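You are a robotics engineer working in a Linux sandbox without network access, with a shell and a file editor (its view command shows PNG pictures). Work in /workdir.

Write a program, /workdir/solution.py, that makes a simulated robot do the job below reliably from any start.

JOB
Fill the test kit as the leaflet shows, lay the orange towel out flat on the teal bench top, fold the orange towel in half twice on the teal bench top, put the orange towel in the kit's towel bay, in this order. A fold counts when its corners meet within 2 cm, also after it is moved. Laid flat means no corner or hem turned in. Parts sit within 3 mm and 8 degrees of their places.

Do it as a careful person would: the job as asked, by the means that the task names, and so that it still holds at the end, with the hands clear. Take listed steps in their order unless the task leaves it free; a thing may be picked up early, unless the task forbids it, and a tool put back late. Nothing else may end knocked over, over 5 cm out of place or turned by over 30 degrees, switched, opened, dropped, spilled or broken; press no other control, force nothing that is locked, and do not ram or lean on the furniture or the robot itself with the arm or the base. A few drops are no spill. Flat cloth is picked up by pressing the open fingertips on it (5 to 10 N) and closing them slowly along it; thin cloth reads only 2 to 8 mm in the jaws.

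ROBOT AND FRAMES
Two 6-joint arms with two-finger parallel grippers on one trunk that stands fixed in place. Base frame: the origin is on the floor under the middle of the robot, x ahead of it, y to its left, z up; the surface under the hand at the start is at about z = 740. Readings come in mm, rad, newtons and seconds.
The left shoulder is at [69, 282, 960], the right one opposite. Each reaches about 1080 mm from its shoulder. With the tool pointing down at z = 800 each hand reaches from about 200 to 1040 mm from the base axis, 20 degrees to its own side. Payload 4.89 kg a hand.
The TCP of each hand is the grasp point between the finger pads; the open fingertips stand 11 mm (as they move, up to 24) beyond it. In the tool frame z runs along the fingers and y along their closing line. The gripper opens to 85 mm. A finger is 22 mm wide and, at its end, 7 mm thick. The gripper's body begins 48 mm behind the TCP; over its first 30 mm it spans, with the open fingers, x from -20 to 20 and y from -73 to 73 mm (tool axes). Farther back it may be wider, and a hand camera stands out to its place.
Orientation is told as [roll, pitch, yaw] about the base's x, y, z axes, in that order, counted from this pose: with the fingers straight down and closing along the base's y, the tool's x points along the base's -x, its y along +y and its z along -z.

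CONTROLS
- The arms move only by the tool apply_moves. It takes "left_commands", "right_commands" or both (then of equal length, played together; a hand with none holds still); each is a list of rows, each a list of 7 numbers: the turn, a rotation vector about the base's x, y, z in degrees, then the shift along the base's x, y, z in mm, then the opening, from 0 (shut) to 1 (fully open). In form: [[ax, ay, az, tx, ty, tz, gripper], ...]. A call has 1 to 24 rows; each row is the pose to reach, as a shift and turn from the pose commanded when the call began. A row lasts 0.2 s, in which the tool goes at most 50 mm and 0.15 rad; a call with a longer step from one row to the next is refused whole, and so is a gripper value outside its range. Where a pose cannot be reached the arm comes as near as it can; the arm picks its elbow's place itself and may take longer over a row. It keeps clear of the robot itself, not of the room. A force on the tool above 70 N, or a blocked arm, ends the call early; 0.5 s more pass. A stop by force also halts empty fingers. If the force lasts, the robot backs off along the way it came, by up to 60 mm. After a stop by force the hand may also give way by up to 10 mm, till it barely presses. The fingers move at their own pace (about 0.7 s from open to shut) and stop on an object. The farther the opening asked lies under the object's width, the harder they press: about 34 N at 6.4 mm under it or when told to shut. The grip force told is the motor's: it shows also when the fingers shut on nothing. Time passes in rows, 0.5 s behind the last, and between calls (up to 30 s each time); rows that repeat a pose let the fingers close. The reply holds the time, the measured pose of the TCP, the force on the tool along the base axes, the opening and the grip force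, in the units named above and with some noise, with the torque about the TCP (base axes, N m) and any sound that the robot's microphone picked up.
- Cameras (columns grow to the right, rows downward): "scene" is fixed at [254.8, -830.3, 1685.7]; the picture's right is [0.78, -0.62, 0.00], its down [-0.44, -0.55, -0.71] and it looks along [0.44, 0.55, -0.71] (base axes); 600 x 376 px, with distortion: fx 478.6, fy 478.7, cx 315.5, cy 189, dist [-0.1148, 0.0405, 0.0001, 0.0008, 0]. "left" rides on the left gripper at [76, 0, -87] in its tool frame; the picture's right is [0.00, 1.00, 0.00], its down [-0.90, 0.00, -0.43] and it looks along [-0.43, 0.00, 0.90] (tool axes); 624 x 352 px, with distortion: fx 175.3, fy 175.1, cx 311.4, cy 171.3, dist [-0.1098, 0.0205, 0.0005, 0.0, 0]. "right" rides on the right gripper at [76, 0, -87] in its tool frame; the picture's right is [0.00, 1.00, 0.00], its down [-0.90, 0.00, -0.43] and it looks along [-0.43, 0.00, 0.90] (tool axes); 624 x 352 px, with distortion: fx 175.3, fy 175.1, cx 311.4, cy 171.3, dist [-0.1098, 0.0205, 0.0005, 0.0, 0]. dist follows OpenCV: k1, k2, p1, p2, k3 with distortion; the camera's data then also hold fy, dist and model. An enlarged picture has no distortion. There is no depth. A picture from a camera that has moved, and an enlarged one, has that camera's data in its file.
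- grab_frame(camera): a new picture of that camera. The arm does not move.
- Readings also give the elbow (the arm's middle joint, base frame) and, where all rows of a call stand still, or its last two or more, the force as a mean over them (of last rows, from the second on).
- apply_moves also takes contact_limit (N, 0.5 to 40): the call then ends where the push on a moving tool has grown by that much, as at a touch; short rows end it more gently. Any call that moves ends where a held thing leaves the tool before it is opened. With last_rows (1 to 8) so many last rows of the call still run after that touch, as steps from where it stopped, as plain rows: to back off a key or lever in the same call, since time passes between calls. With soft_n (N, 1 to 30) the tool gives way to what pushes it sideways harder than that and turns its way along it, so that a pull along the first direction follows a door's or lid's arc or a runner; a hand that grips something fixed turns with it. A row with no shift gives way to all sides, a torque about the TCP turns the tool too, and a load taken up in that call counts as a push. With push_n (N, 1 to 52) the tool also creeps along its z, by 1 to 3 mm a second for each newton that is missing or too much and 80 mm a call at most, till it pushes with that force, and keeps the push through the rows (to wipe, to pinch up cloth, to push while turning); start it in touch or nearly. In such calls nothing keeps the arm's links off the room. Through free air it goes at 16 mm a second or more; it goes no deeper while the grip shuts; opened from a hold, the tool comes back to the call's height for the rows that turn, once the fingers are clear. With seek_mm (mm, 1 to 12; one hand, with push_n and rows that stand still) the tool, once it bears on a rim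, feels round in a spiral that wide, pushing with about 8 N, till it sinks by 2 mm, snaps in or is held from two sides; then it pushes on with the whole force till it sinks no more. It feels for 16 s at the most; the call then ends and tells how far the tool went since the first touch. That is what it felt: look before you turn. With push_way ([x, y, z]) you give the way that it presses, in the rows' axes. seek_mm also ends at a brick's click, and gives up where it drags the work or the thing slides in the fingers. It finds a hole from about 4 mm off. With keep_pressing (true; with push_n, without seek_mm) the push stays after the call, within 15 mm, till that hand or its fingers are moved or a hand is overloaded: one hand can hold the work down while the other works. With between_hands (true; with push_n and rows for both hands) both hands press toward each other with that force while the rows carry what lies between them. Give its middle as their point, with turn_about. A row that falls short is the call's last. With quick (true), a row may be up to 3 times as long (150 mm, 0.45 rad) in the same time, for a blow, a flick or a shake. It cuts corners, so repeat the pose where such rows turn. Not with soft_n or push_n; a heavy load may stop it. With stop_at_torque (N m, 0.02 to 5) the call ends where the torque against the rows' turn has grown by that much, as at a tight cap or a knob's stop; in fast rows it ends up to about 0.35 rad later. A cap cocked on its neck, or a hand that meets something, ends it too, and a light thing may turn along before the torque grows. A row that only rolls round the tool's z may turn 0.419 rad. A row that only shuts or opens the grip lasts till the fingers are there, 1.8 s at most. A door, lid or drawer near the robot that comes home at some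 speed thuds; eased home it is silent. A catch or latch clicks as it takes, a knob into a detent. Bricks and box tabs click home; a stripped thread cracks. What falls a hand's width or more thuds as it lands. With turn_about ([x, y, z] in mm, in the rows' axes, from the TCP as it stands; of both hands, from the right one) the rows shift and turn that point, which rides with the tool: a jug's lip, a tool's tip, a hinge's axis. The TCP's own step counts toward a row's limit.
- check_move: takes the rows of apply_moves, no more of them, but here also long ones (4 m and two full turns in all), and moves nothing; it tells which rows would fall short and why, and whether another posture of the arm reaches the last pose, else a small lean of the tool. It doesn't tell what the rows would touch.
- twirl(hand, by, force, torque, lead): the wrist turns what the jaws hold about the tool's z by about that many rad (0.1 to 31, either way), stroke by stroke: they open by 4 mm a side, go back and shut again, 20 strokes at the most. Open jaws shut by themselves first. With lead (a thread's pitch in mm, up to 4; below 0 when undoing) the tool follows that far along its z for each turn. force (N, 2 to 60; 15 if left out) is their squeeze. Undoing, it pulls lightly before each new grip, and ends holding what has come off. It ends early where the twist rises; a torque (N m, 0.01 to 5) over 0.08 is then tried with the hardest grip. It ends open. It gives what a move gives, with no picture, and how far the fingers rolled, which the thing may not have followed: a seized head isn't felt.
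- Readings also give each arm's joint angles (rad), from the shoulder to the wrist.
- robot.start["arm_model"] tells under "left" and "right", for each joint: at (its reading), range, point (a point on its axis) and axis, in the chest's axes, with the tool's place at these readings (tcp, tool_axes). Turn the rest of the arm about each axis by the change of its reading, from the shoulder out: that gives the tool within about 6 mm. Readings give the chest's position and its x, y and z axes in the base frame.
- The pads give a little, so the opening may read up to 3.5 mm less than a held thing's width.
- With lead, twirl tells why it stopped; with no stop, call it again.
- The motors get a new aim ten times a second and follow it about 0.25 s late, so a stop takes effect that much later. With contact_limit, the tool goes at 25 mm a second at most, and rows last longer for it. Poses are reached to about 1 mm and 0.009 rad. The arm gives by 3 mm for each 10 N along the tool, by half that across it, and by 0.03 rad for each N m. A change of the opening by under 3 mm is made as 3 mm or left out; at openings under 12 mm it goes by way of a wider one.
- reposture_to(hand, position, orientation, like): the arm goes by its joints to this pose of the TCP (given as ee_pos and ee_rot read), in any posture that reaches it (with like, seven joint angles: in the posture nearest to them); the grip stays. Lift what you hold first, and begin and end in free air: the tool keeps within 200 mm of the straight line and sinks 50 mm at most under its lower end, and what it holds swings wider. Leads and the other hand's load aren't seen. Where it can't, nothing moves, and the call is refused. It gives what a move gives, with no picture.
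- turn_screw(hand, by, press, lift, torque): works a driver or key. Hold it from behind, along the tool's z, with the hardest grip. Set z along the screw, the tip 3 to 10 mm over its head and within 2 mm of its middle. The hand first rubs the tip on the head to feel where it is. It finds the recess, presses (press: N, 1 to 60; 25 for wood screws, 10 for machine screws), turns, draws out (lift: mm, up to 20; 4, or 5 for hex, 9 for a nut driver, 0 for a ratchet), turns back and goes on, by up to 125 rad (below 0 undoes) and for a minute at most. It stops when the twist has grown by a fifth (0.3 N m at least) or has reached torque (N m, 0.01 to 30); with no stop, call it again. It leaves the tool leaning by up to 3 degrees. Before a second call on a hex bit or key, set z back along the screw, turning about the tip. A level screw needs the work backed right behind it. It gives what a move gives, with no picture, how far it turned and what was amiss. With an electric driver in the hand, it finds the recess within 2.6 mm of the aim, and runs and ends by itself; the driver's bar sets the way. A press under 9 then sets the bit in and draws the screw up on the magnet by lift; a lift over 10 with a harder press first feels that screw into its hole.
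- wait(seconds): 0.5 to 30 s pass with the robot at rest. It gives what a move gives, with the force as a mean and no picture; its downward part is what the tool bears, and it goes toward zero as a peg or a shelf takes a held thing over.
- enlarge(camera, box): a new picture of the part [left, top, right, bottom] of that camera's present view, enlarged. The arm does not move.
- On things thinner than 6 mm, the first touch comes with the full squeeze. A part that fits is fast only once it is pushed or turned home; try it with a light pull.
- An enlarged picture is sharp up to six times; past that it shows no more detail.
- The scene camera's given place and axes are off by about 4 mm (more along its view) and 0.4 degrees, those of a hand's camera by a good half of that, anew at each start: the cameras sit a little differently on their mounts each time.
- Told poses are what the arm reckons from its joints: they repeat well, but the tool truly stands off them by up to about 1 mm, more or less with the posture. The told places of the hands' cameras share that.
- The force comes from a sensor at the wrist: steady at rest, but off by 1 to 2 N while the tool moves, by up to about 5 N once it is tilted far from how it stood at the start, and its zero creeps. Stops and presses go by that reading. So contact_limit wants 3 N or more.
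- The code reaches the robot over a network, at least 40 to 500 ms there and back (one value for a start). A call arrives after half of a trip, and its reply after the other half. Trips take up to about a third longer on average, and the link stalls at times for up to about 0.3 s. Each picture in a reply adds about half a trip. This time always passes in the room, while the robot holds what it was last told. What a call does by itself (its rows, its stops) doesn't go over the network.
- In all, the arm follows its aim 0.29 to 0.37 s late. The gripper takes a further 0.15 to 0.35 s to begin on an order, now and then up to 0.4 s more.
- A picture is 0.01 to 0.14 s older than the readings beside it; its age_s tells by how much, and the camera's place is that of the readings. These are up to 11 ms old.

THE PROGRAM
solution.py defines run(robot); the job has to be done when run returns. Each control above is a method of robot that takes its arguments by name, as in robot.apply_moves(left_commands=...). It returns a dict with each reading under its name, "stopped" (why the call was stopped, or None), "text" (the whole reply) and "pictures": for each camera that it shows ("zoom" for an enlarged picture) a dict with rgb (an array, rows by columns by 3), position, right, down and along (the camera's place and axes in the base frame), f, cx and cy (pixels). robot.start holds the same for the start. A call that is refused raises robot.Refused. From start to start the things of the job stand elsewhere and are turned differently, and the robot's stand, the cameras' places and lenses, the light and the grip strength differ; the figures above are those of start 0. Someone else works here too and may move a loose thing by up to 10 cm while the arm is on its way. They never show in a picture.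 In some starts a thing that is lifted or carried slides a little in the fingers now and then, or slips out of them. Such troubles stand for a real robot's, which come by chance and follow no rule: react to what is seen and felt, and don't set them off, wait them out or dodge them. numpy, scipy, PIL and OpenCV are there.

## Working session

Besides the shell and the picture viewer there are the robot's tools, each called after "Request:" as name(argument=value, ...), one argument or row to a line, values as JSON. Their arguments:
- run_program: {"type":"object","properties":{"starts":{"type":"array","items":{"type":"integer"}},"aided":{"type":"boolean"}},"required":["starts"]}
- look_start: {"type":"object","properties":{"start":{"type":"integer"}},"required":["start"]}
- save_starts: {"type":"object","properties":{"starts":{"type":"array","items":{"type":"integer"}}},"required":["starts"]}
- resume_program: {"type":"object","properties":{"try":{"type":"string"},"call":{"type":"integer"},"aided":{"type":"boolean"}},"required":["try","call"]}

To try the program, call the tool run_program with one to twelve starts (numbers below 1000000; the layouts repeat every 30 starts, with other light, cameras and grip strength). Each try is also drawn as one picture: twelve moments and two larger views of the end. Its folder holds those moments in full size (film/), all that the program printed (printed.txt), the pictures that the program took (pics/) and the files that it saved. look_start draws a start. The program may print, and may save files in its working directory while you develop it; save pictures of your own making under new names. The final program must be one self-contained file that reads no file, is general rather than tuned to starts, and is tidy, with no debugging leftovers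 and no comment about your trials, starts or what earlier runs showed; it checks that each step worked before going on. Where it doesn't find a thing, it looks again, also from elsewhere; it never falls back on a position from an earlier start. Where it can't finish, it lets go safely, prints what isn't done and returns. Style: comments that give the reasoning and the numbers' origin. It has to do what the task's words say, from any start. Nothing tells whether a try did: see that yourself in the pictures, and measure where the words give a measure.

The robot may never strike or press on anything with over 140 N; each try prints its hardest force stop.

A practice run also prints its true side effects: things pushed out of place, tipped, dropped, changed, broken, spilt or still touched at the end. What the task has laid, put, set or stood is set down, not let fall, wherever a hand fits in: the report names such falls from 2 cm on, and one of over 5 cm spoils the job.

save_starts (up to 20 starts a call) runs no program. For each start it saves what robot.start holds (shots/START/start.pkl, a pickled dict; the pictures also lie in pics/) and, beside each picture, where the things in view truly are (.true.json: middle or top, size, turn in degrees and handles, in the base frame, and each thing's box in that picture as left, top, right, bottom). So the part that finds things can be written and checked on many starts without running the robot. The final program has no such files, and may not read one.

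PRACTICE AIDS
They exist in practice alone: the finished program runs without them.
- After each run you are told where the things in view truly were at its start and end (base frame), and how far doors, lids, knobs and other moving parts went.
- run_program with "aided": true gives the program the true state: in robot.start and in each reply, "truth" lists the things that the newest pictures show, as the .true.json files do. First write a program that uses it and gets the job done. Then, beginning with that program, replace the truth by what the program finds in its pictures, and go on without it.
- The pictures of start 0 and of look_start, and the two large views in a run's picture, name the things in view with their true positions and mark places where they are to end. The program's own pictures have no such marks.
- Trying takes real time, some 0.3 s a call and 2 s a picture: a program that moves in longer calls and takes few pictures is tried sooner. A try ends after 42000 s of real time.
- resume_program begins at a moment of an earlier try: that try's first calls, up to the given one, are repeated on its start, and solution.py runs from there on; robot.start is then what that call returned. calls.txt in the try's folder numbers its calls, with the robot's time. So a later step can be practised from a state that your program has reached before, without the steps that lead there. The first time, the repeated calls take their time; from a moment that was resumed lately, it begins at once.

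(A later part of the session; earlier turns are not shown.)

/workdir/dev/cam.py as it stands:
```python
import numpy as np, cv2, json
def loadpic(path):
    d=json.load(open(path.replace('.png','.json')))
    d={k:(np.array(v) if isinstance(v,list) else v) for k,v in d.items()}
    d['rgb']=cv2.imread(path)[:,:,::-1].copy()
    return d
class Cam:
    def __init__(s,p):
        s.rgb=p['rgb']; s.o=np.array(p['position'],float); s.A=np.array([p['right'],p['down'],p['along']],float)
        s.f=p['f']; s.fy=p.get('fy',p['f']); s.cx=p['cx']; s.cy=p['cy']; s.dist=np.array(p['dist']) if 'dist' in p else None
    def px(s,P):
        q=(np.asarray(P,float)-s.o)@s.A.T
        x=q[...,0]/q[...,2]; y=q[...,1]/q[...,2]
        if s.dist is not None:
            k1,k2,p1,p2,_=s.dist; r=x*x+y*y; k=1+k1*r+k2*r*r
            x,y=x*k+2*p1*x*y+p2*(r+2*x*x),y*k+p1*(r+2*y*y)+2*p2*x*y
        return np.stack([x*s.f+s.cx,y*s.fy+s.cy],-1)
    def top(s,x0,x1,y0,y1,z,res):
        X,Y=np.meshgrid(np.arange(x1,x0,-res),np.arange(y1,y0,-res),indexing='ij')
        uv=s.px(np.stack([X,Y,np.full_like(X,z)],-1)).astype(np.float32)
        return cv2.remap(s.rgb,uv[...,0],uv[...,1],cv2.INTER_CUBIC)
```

View /workdir/out/a.png

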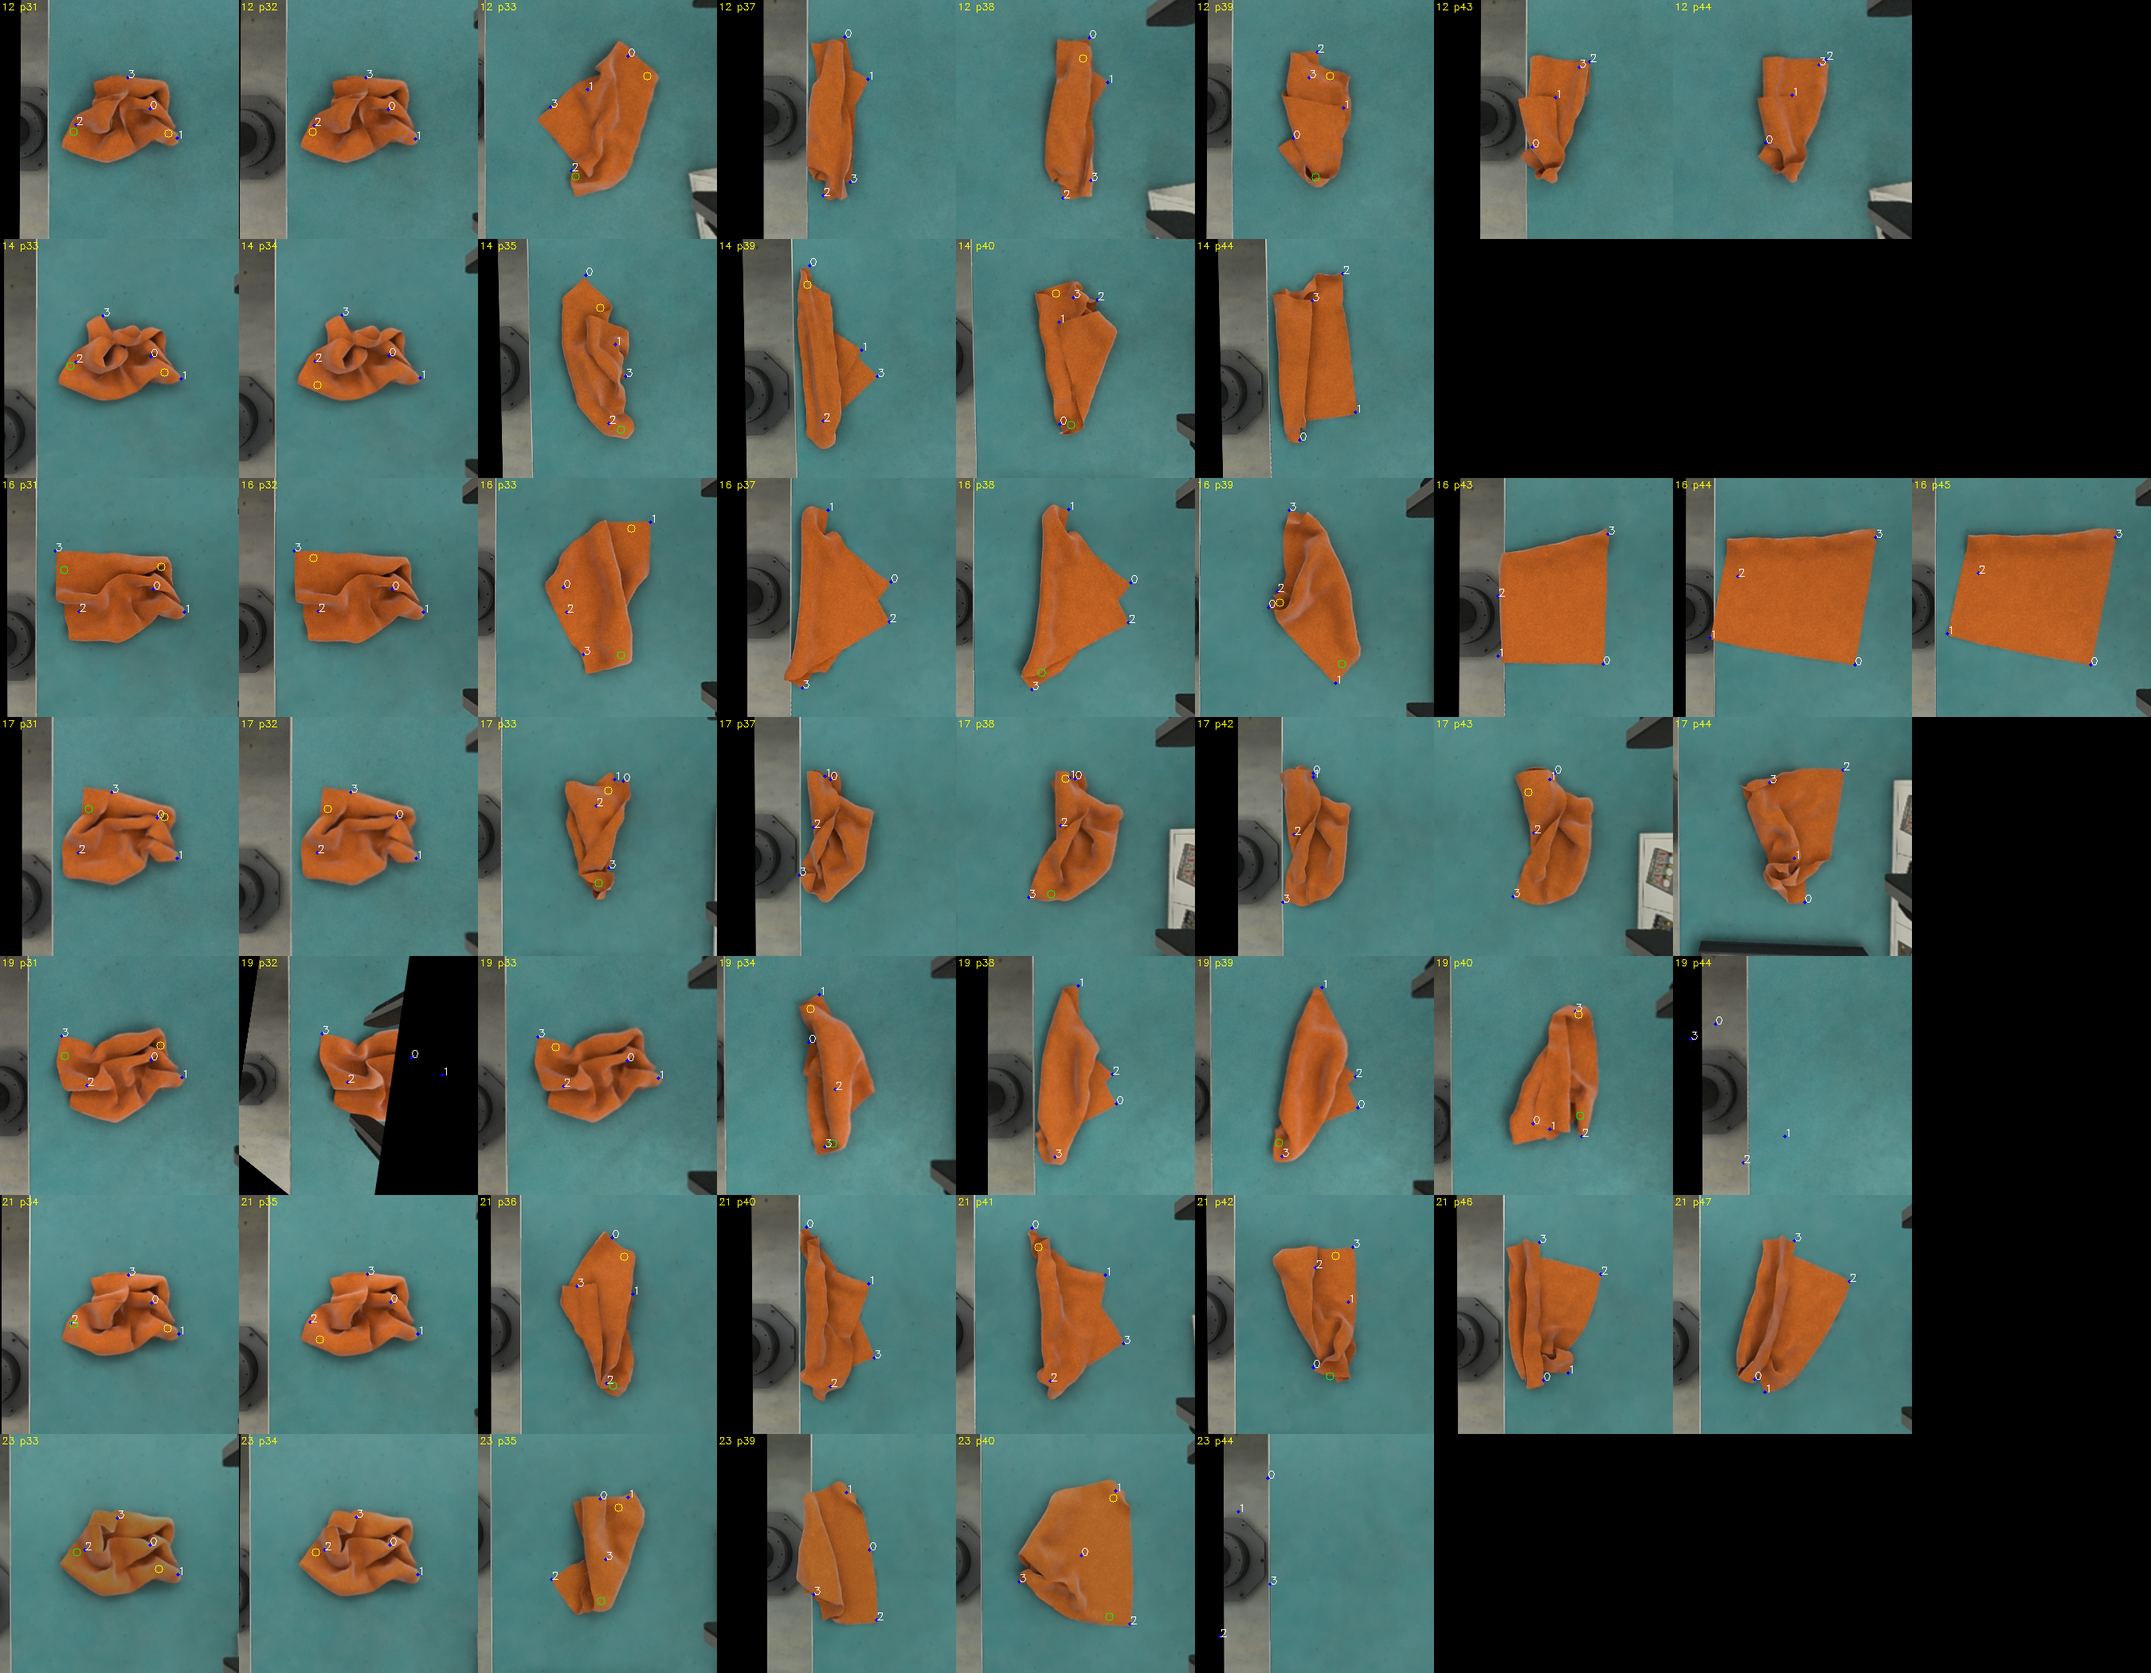

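```bash
cd /workdir && for s in 12 14 16 17 19 21 23 15 18 22; do sed -n '/^front/,$p' runs/013_start$s/log.txt | grep -m1 -A3 '^spread' | tail -3 | cut -c1-330; done; for s in 19 23; do echo == $s; grep -B22 Traceback runs/013_start$s/log.txt | cut -c1-210; done
```

```text
pinch ({'left': [594.4, 64.7], 'right': [404.0, 67.8]}, {'left': 1.63, 'right': -19.07}, {'left': 64.0, 'right': 46.0}) 
  #122 t223.3 r836 n10 L[587.1, 81.5, 863.1] F[0.3, 0.1, 0.3] w64.4 R[404.3, 67.0, 853.8] F[0.6, 0.0, -0.9] w46.1  left hand out of reach, approached as far as the arm can: row 10 (row 10: the arm would meet the other arm; short by 21.0 mm and 0.0 rad)
pinch -> False
pinch ({'left': [655.5, 284.6], 'right': [466.5, 297.6]}, {'left': 1.72, 'right': -16.18}, {'left': 64.0, 'right': 64.0}) 
  #136 t266.0 r1165 n14 L[651.3, 282.6, 869.6] F[0.0, 0.0, -0.2] w64.4 R[463.8, 223.9, 876.5] F[0.6, -0.9, -0.3] w64.4  right hand out of reach, approached as far as the arm can: row 13 (row 13: the arm would meet the other arm; short by 29.0 mm and 0.017 rad)
pinch -> False
pinch ({'left': [604.6, 248.9], 'right': [409.5, 242.5]}, {'left': -2.76, 'right': -0.03}, {'left': 64.0, 'right': 54.0}) 
  #122 t212.0 r786 n8 L[545.9, 342.6, 928.1] F[-0.3, -0.2, 0.1] w64.3 R[463.1, 214.5, 939.7] F[-0.1, -0.3, -0.5] w54.4 stopped in row 7 (left hand): the arm was blocked (arm near the other arm); the commanded pose is now the meas left hand out of reach, approached as far as the arm can: row 7 (row 7: the arm would meet the other
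pinch -> False
pinch ({'left': [628.5, 325.8], 'right': [476.5, 342.5]}, {'left': -13.6, 'right': -6.27}, {'left': 64.0, 'right': 64.0}) 
  #123 t219.7 r923 n15 L[624.7, 317.6, 884.3] F[0.0, 0.1, -0.3] w64.4 R[471.5, 231.2, 886.4] F[-0.1, -0.8, 0.7] w64.4  right hand out of reach, approached as far as the arm can: row 13 (row 13: the arm would meet the other arm; short by 22.0 mm and 0.0 rad)
pinch -> False
pinch ({'left': [616.0, 231.5], 'right': [423.8, 211.0]}, {'left': 28.38, 'right': -9.25}, {'left': 54.0, 'right': 54.0}) 
  #121 t165.6 r689 n13 L[615.5, 232.4, 853.5] F[-0.2, 0.6, 0.0] w54.2 R[424.7, 192.8, 860.7] F[0.0, -1.1, 0.3] w53.9  right hand out of reach, approached as far as the arm can: row 13 (row 13: the arm would meet the other arm; short by 19.0 mm and 0.0 rad)
pinch -> False
pinch ({'left': [677.1, 260.2], 'right': [487.5, 268.2]}, {'left': 1.41, 'right': -15.05}, {'left': 64.0, 'right': 46.0}) 
  #133 t194.0 r756 n14 L[671.9, 261.6, 869.9] F[0.2, -0.3, 0.8] w64.5 R[483.6, 210.7, 872.3] F[0.1, -0.4, 0.2] w46.0  right hand out of reach, approached as far as the arm can: row 13 (row 13: the arm would meet the other arm; short by 15.0 mm and 0.0 rad)
pinch -> False
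pinch ({'left': [701.1, 164.3], 'right': [536.5, 197.5]}, {'left': -8.04, 'right': -35.64}, {'left': 64.0, 'right': 64.0}) 
  #130 t202.6 r780 n12 L[692.4, 164.6, 872.3] F[-0.1, 0.2, -0.2] w64.4 R[522.4, 116.7, 884.3] F[-0.2, -0.2, 0.6] w64.4  right hand out of reach, approached as far as the arm can: row 11 (row 11: the arm would meet the other arm; short by 40.0 mm and 0.052 rad)
pinch -> False
pinch ({'left': [472.4, 169.5], 'right': [668.4, 112.5]}, {'left': -22.73, 'right': -12.35}, {'left': 46.0, 'right': 64.0}) 
  #122 t204.8 r824 n8 L[471.3, 168.8, 854.3] F[-0.4, 0.1, 0.9] w46.4 R[668.1, 112.1, 853.7] F[0.0, -1.1, 0.0] w64.0  
  #123 t206.1 r831 n2 L[471.9, 169.3, 768.4] F[-0.9, 0.0, 1.1] w46.4 R[668.3, 112.4, 764.6] F[0.2, -0.6, -0.2] w64.0  
pinch ({'left': [607.5, 163.0], 'right': [421.5, 139.0]}, {'left': 3.47, 'right': 3.47}, {'left': 64.0, 'right': 64.0}) 
  #123 t226.2 r888 n9 L[598.0, 182.5, 865.1] F[-0.4, -0.4, 0.1] w64.3 R[421.5, 138.7, 854.4] F[-0.1, -0.1, 0.0] w64.3  left hand out of reach, approached as far as the arm can: row 9 (row 9: the arm would meet the other arm; short by 25.0 mm and 0.0 rad)
pinch -> False
pinch ({'left': [642.1, 280.8], 'right': [463.1, 199.8]}, {'left': 23.09, 'right': 23.09}, {'left': 64.0, 'right': 64.0}) 
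  #121 t200.4 r731 n12 L[641.7, 279.7, 854.0] F[0.1, 0.4, -0.3] w64.4 R[463.1, 199.7, 853.8] F[-0.5, -0.4, 0.9] w64.4  
  #122 t201.7 r737 n2 L[642.4, 279.5, 764.7] F[0.4, 0.4, 0.4] w64.4 R[463.2, 199.9, 763.9] F[0.0, -0.7, 1.7] w64.4  
== 19
share 0.365 sides [246. 138. 295.  53.] front 353.4371381298127 [([478.0, 6.0], 91, 2.6), ([625.0, 283.0], 112, 2.7), ([615.0, 24.0], 42, 12.6), ([587.0, 34.0], 135, 1.5), ([555.0, 16.0], 138, 1.3)]
spread ({'left': [608.4, 266.6], 'right': [611.4, 63.6]}, {'left': -92.26, 'right': 87.74}, {'left': 64.0, 'right': 64.0}) 
pinch ({'left': [608.4, 266.6], 'right': [611.4, 63.6]}, {'left': -92.26, 'right': 87.74}, {'left': 64.0, 'right': 64.0}) 
  #167 t272.0 r1607 n12 L[608.0, 266.5, 852.0] F[0.2, 0.8, 0.6] w63.9 R[612.4, 63.4, 853.3] F[-0.3, -0.2, 0.5] w63.9  
  #168 t273.1 r1616 n2 L[608.9, 266.6, 763.7] F[0.3, 0.6, 0.3] w63.9 R[612.0, 63.3, 764.1] F[-0.3, 0.0, 0.5] w63.9  
  #169 t281.8 r1770 n11 push_n=8 L[608.7, 266.4, 765.6] F[-1.0, 0.9, 7.4] w4.3 R[612.1, 63.9, 767.2] F[0.1, 0.1, 7.2] w5.6  
  #170 t283.6 r1797 n2 L[608.1, 267.0, 780.3] F[0.2, 0.8, -0.7] w2.5 R[611.3, 63.3, 780.6] F[-0.2, -0.5, -0.1] w5.3  
pinch -> True
  #171 t286.3 r1844 n10 L[698.1, 182.4, 1053.8] F[-0.4, 1.0, 0.2] w1.9 R[698.1, -12.3, 1054.7] F[0.0, -0.3, -0.1] w3.7  
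  #172 t287.9 r1869 n24 contact_limit=3 L[698.0, 194.2, 1053.6] F[-0.3, 0.6, -0.1] w1.9 R[698.6, -24.3, 1054.1] F[-0.1, -0.4, -0.1] w3.7 stopped in row 5 (left hand): the force on the tool changed by as much as
  #173 pic41 right [[708, 197, 772], [663, -16, 821], [690, -57, 1049], [698, 206, 1029]] open 0.14 top 1054.0
  #174 t291.4 r1931 n13 L[408.4, 191.4, 829.4] F[0.1, 0.7, 0.3] w1.9 R[408.1, -21.7, 829.4] F[0.2, -0.2, 0.6] w3.7  
trails_whole ({'left': [608.4, 266.6], 'right': [611.4, 63.6]}, {'left': -92.26, 'right': 87.74}, {'left': 64.0, 'right': 64.0}) [408.4, 85.2] 
  #175 pic42 left [[615, 226, 741], [512, 7, 741], [400, -55, 824], [409, 203, 804]] open 0.6 top 829.0
trails_whole -> True
  #176 t293.2 r1961 n5 L[325.7, 192.0, 772.4] F[0.2, 0.6, 0.3] w1.9 R[325.3, -21.7, 772.2] F[0.1, -0.2, 0.4] w3.7  
  #177 pic43 right [[568, 210, 741], [451, -7, 741], [317, -55, 767], [326, 204, 747]] open 0.69 top 772.0
  #178 t295.0 r1982 n1 L[325.9, 192.1, 772.5] F[-0.1, 0.4, 0.5] w50.5 R[325.3, -21.7, 772.2] F[0.0, -0.5, 0.3] w50.5  
  #179 t296.3 r1995 n3 L[325.3, 192.1, 839.5] F[-0.2, 0.5, -0.2] w50.5 R[325.1, -21.6, 839.7] F[-0.1, -0.8, 0.0] w50.5  
observe 
  #180 t299.4 r2006 n12 L[450.1, 415.3, 1050.4] F[-0.3, 0.6, -0.1] w85.2 R[518.1, 85.1, 1080.0] F[-0.4, -0.4, 0.4] w85.2  
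  #181 pic44 right [[289, 189, 7], [428, -36, 1], [344, -89, 1], [239, 159, 12]] open 0.39 top 38.0
Traceback (most recent call last):
== 23
share 0.567 sides [293. 242. 188. 119.] front 404.5808932355892 [([478.0, -29.0], 100, 1.5), ([474.0, 16.0], 100, 4.2), ([667.0, 170.0], 121, 1.6), ([686.0, 146.0], 157, 1.2), ([701.0, 115.0], 146, 0.2), ([702.
spread ({'left': [668.6, 134.5], 'right': [660.6, -103.8]}, {'left': -86.62, 'right': 86.91}, {'left': 64.0, 'right': 64.0}) 
pinch ({'left': [668.6, 134.5], 'right': [660.6, -103.8]}, {'left': -86.62, 'right': 86.91}, {'left': 64.0, 'right': 64.0}) 
  #163 t281.2 r1535 n11 L[668.0, 134.3, 852.3] F[-1.1, 0.1, 0.1] w63.9 R[660.3, -104.2, 852.8] F[-0.6, 0.2, 0.3] w63.9  
  #164 t283.3 r1550 n2 L[667.7, 134.7, 762.6] F[-0.9, 0.2, -0.1] w63.9 R[659.9, -104.0, 762.9] F[-0.3, 0.1, 0.5] w63.9  
  #165 t288.6 r1624 n11 push_n=8 L[668.4, 134.6, 765.0] F[0.0, -0.7, 7.0] w2.4 R[660.1, -103.0, 766.7] F[0.0, 1.0, 6.8] w2.7  
  #166 t289.8 r1647 n2 L[667.7, 134.4, 780.2] F[-0.2, 0.3, -0.3] w2.4 R[660.3, -104.2, 780.7] F[-0.3, 0.1, -0.1] w2.7  
pinch -> True
  #167 t292.7 r1694 n10 L[749.5, 149.8, 1054.4] F[-0.8, 0.3, -0.2] w2.4 R[749.2, -80.9, 1054.7] F[-0.7, 0.2, 0.2] w2.7  
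  #168 t294.3 r1717 n20 contact_limit=3 L[749.6, 159.1, 1053.9] F[0.0, -2.0, -0.7] w2.4 R[749.3, -89.4, 1052.9] F[-0.2, 2.2, 0.5] w2.7 stopped in row 5 (right hand): the force on the tool changed by as much as 
  #169 pic41 right [[753, 173, 793], [751, 179, 1043], [761, -105, 1016], [757, -103, 810]] open 0.12 top 1060.0
  #170 t298.1 r1777 n13 L[459.4, 156.0, 828.9] F[0.2, -0.5, -1.0] w2.4 R[460.1, -87.7, 830.6] F[-0.3, -0.1, 0.5] w2.7  
trails_whole ({'left': [668.6, 134.5], 'right': [660.6, -103.8]}, {'left': -86.62, 'right': 86.91}, {'left': 64.0, 'right': 64.0}) [459.6, 34.4] 
  #171 pic42 left [[648, 172, 742], [460, 176, 818], [473, -103, 795], [596, -111, 741]] open 0.6 top 835.0
trails_whole -> True
  #172 t300.4 r1810 n5 L[376.5, 156.1, 771.8] F[0.3, 0.3, -0.4] w2.4 R[376.1, -87.7, 773.3] F[0.1, 0.0, 0.6] w2.7  
  #173 pic43 right [[616, 160, 741], [377, 176, 761], [387, -105, 737], [574, -132, 741]] open 0.78 top 778.0
  #174 t302.8 r1841 n1 L[376.5, 155.9, 771.6] F[0.1, 0.4, -0.8] w50.0 R[376.4, -87.7, 773.5] F[0.2, 0.0, 0.3] w49.6  
  #175 t304.2 r1854 n3 L[376.2, 155.9, 839.3] F[0.2, -0.3, -1.6] w50.0 R[376.5, -87.7, 840.1] F[-0.3, -0.5, 0.5] w49.6  
observe 
  #176 t308.4 r1875 n12 L[450.0, 364.6, 1049.6] F[-0.2, 0.5, -0.8] w85.2 R[569.7, 34.0, 1081.2] F[-0.3, -0.4, 0.0] w85.2  
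  #177 pic44 right [[400, 183, 1], [341, 116, 17], [304, -135, 1], [405, -29, 25]] open 0.4 top 36.0
Traceback (most recent call last):
```

```bash
cd /workdir && python3 dev/seq.py 7 runs/013_start{15,18,22}
```

```text
(no output)
```

View /workdir/out/a.png

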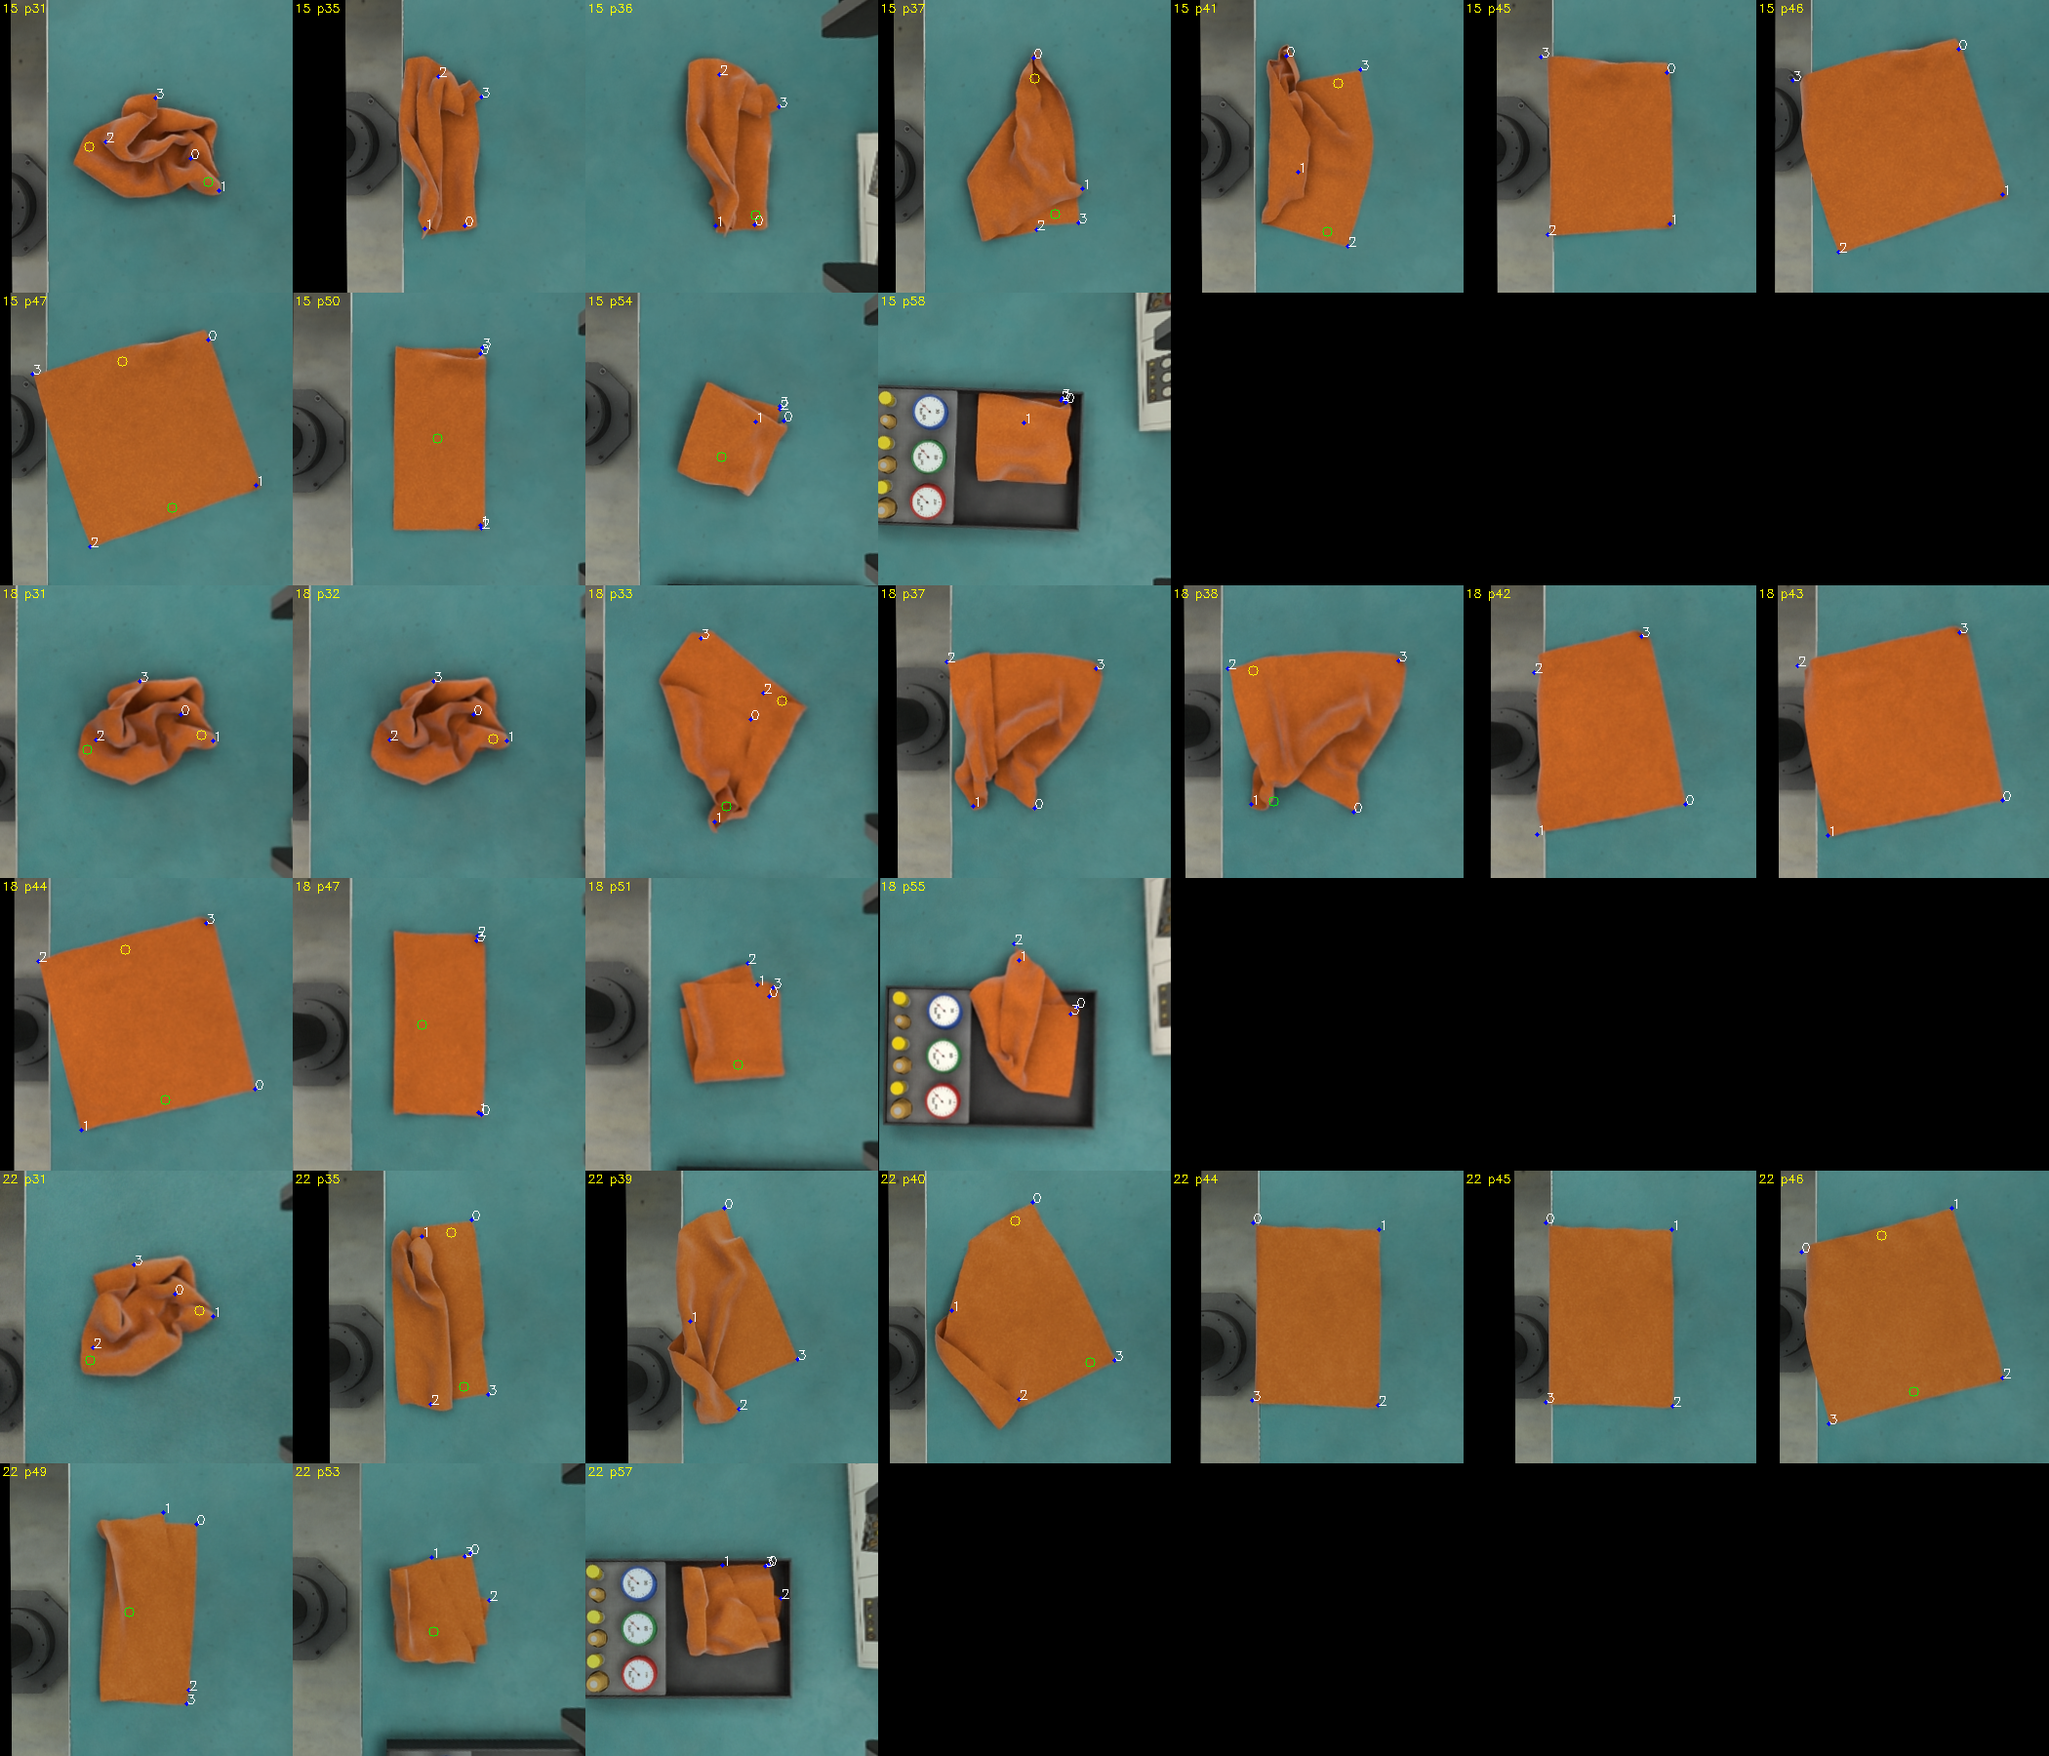

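```bash
cd /workdir && wc -l src/*.py dev/*.py && cat src/10_motion.py
```

```text
   138 src/10_motion.py
   131 src/20_vision.py
   236 src/30_kit_vision.py
   206 src/40_kit.py
   127 src/50_towel_vision.py
   258 src/60_towel.py
    46 dev/base.py
     6 dev/build.py
    21 dev/cam.py
    13 dev/cols.py
    20 dev/dims.py
    42 dev/fitcase.py
    58 dev/harness.py
  1096 dev/lib.py
    22 dev/main_kit.py
    56 dev/mock.py
    13 dev/mont.py
    40 dev/seq.py
    26 dev/sheet.py
    16 dev/t1.py
    12 dev/t2.py
    16 dev/t3.py
    18 dev/t4.py
    21 dev/x0.py
    18 dev/x1.py
    36 dev/x2.py
    23 dev/x3.py
    37 dev/x4.py
  2752 total
import cv2
import numpy as np
from scipy import ndimage
from scipy.optimize import least_squares
from scipy.spatial.transform import Rotation

HANDS = ("left", "right")
BENCH = 740.0                          # height of the bench top
FULL_OPENING = 85.0
TOOL_DOWN = np.diag([-1.0, 1.0, -1.0])  # tool axes at roll = pitch = yaw = 0
UP = np.array([0.0, 0.0, 1.0])


class Unfinished(Exception):
    """A step could not be brought about; the text says which."""


def facing(yaw=0.0, pitch=0.0, roll=0.0):
    """Tool axes for angles in degrees."""
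    return Rotation.from_euler("xyz", [roll, pitch, yaw], degrees=True).as_matrix() @ TOOL_DOWN


def heading(angle):
    return np.array([np.cos(np.radians(angle)), np.sin(np.radians(angle))])


def angle_of(vector):
    return float(np.degrees(np.arctan2(vector[1], vector[0])))


def wrapped(angle, period=360.0):
    return (angle + period / 2) % period - period / 2


def turned(points, angle):
    c, s = heading(angle)
    return np.asarray(points, float) @ np.array([[c, s], [-s, c]])


def unit(vector):
    return vector / max(np.linalg.norm(vector), 1e-9)


def at(xy, z):
    """Ground-plan points lifted to a height."""
    xy = np.asarray(xy, float)[..., :2]
    return np.concatenate([xy, np.broadcast_to(z, xy.shape[:-1])[..., None]], -1)


def tip_length(opening):
    """How far the fingertips stand beyond the TCP: they swing on 57 mm links, 24 mm out when shut."""
    return np.sqrt(57.15 ** 2 - (opening / 2 - 5) ** 2) - 32.9


class Arms:
    """Moves in absolute poses. A goal is (position, axes, opening in mm); None keeps a value."""

    def __init__(self, robot):
        self.robot = robot
        self.reply = robot.start
        self.aim = {h: (self.position(h), self.axes(h)) for h in HANDS}
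        self.opening = {h: 0.0 if self.reply[h + "_grip_force"] > 5 else min(self.width(h), FULL_OPENING)
                        for h in HANDS}

    def position(self, hand):
        return np.array(self.reply[hand + "_ee_pos"], float)

    def axes(self, hand):
        return Rotation.from_euler("xyz", self.reply[hand + "_ee_rot"]).as_matrix() @ TOOL_DOWN

    def yaw(self, hand):
        return angle_of(self.aim[hand][1][:, 1]) - 90.0

    def width(self, hand):
        return self.reply[hand + "_grip_width"]

    def force(self, hand):
        return np.array(self.reply.get(hand + "_mean force", self.reply[hand + "_force"]), float)

    def move(self, step=48.0, options=None, **goals):
        """Goes through the goals in straight lines, the hands in step. Returns why it stopped, or None."""
        goals = {h: g if isinstance(g, list) else [g] for h, g in goals.items()}
        now = {h: (*self.aim[h], self.opening[h]) for h in goals}
        paths = {h: [] for h in goals}
        for leg in zip(*goals.values()):
            ends = {h: tuple(old if new is None else new for old, new in zip(now[h], goal))
                    for h, goal in zip(goals, leg)}
            shifts = {h: np.asarray(ends[h][0], float) - now[h][0] for h in goals}
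            turns = {h: Rotation.from_matrix(ends[h][1] @ now[h][1].T).as_rotvec() for h in goals}
            count = 1
            for h in goals:
                if min(abs(now[h][1][2, 2]), abs(ends[h][1][2, 2])) > 0.7:
                    # The wrist cannot pass through a half turn, so it must turn by way of yaw 0.
                    a, b = (wrapped(angle_of(pose[1][:, 1]) - 90.0) for pose in (now[h], ends[h]))
                    if abs(b - a) > 175 and turns[h][2] * (b - a) < 0:
                        turns[h] -= 2 * np.pi * unit(turns[h])
                # A row may turn 0.15 rad, or 0.419 rad when it does nothing but roll.
                rolls = not shifts[h].any() and np.linalg.norm(np.cross(turns[h], now[h][1][:, 2])) < 1e-4
                count = max(count, int(np.ceil(np.linalg.norm(shifts[h]) / step)),
                            int(np.ceil(np.linalg.norm(turns[h]) / (0.36 if rolls else 0.145))))
            for h in goals:
                paths[h] += [(now[h][0] + shifts[h] * part,
                              Rotation.from_rotvec(turns[h] * part).as_matrix() @ now[h][1], ends[h][2])
                             for part in np.arange(1, count + 1) / count]
                now[h] = paths[h][-1]
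        return self.play(paths, options or {})

    def play(self, paths, options):
        length = len(next(iter(paths.values())))
        for first in range(0, length, 24):
            commands = {}
            for h, path in paths.items():
                position, axes = self.aim[h]
                commands[h + "_commands"] = [
                    [*Rotation.from_matrix(a @ axes.T).as_rotvec(degrees=True).tolist(), *(p - position).tolist(),
                     float(np.clip(opening / FULL_OPENING, 0, 1))] for p, a, opening in path[first:first + 24]]
            self.reply = self.robot.apply_moves(**commands, **options)
            stopped = self.reply["stopped"]
            for h, path in paths.items():
                position, axes, self.opening[h] = path[first:first + 24][-1]
                # Stops, presses and rows that fall short leave the aim where the tool is.
                miss = np.linalg.norm(self.position(h) - position)
                if stopped or "push_n" in options or miss > 3:
                    position, axes = self.position(h), self.axes(h)
                self.aim[h] = (position, axes)
                if miss > 12 and "push_n" not in options:
                    stopped = stopped or "out of reach"
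            if stopped:
                return stopped
        return None

    def grip(self, **openings):
        return self.move(**{h: (None, None, opening) for h, opening in openings.items()})

    def above(self, hand, height):
        """The point at that height straight over the hand, or its own place if that is higher."""
        position = self.aim[hand][0]
        return at(position, max(height, position[2]))
```

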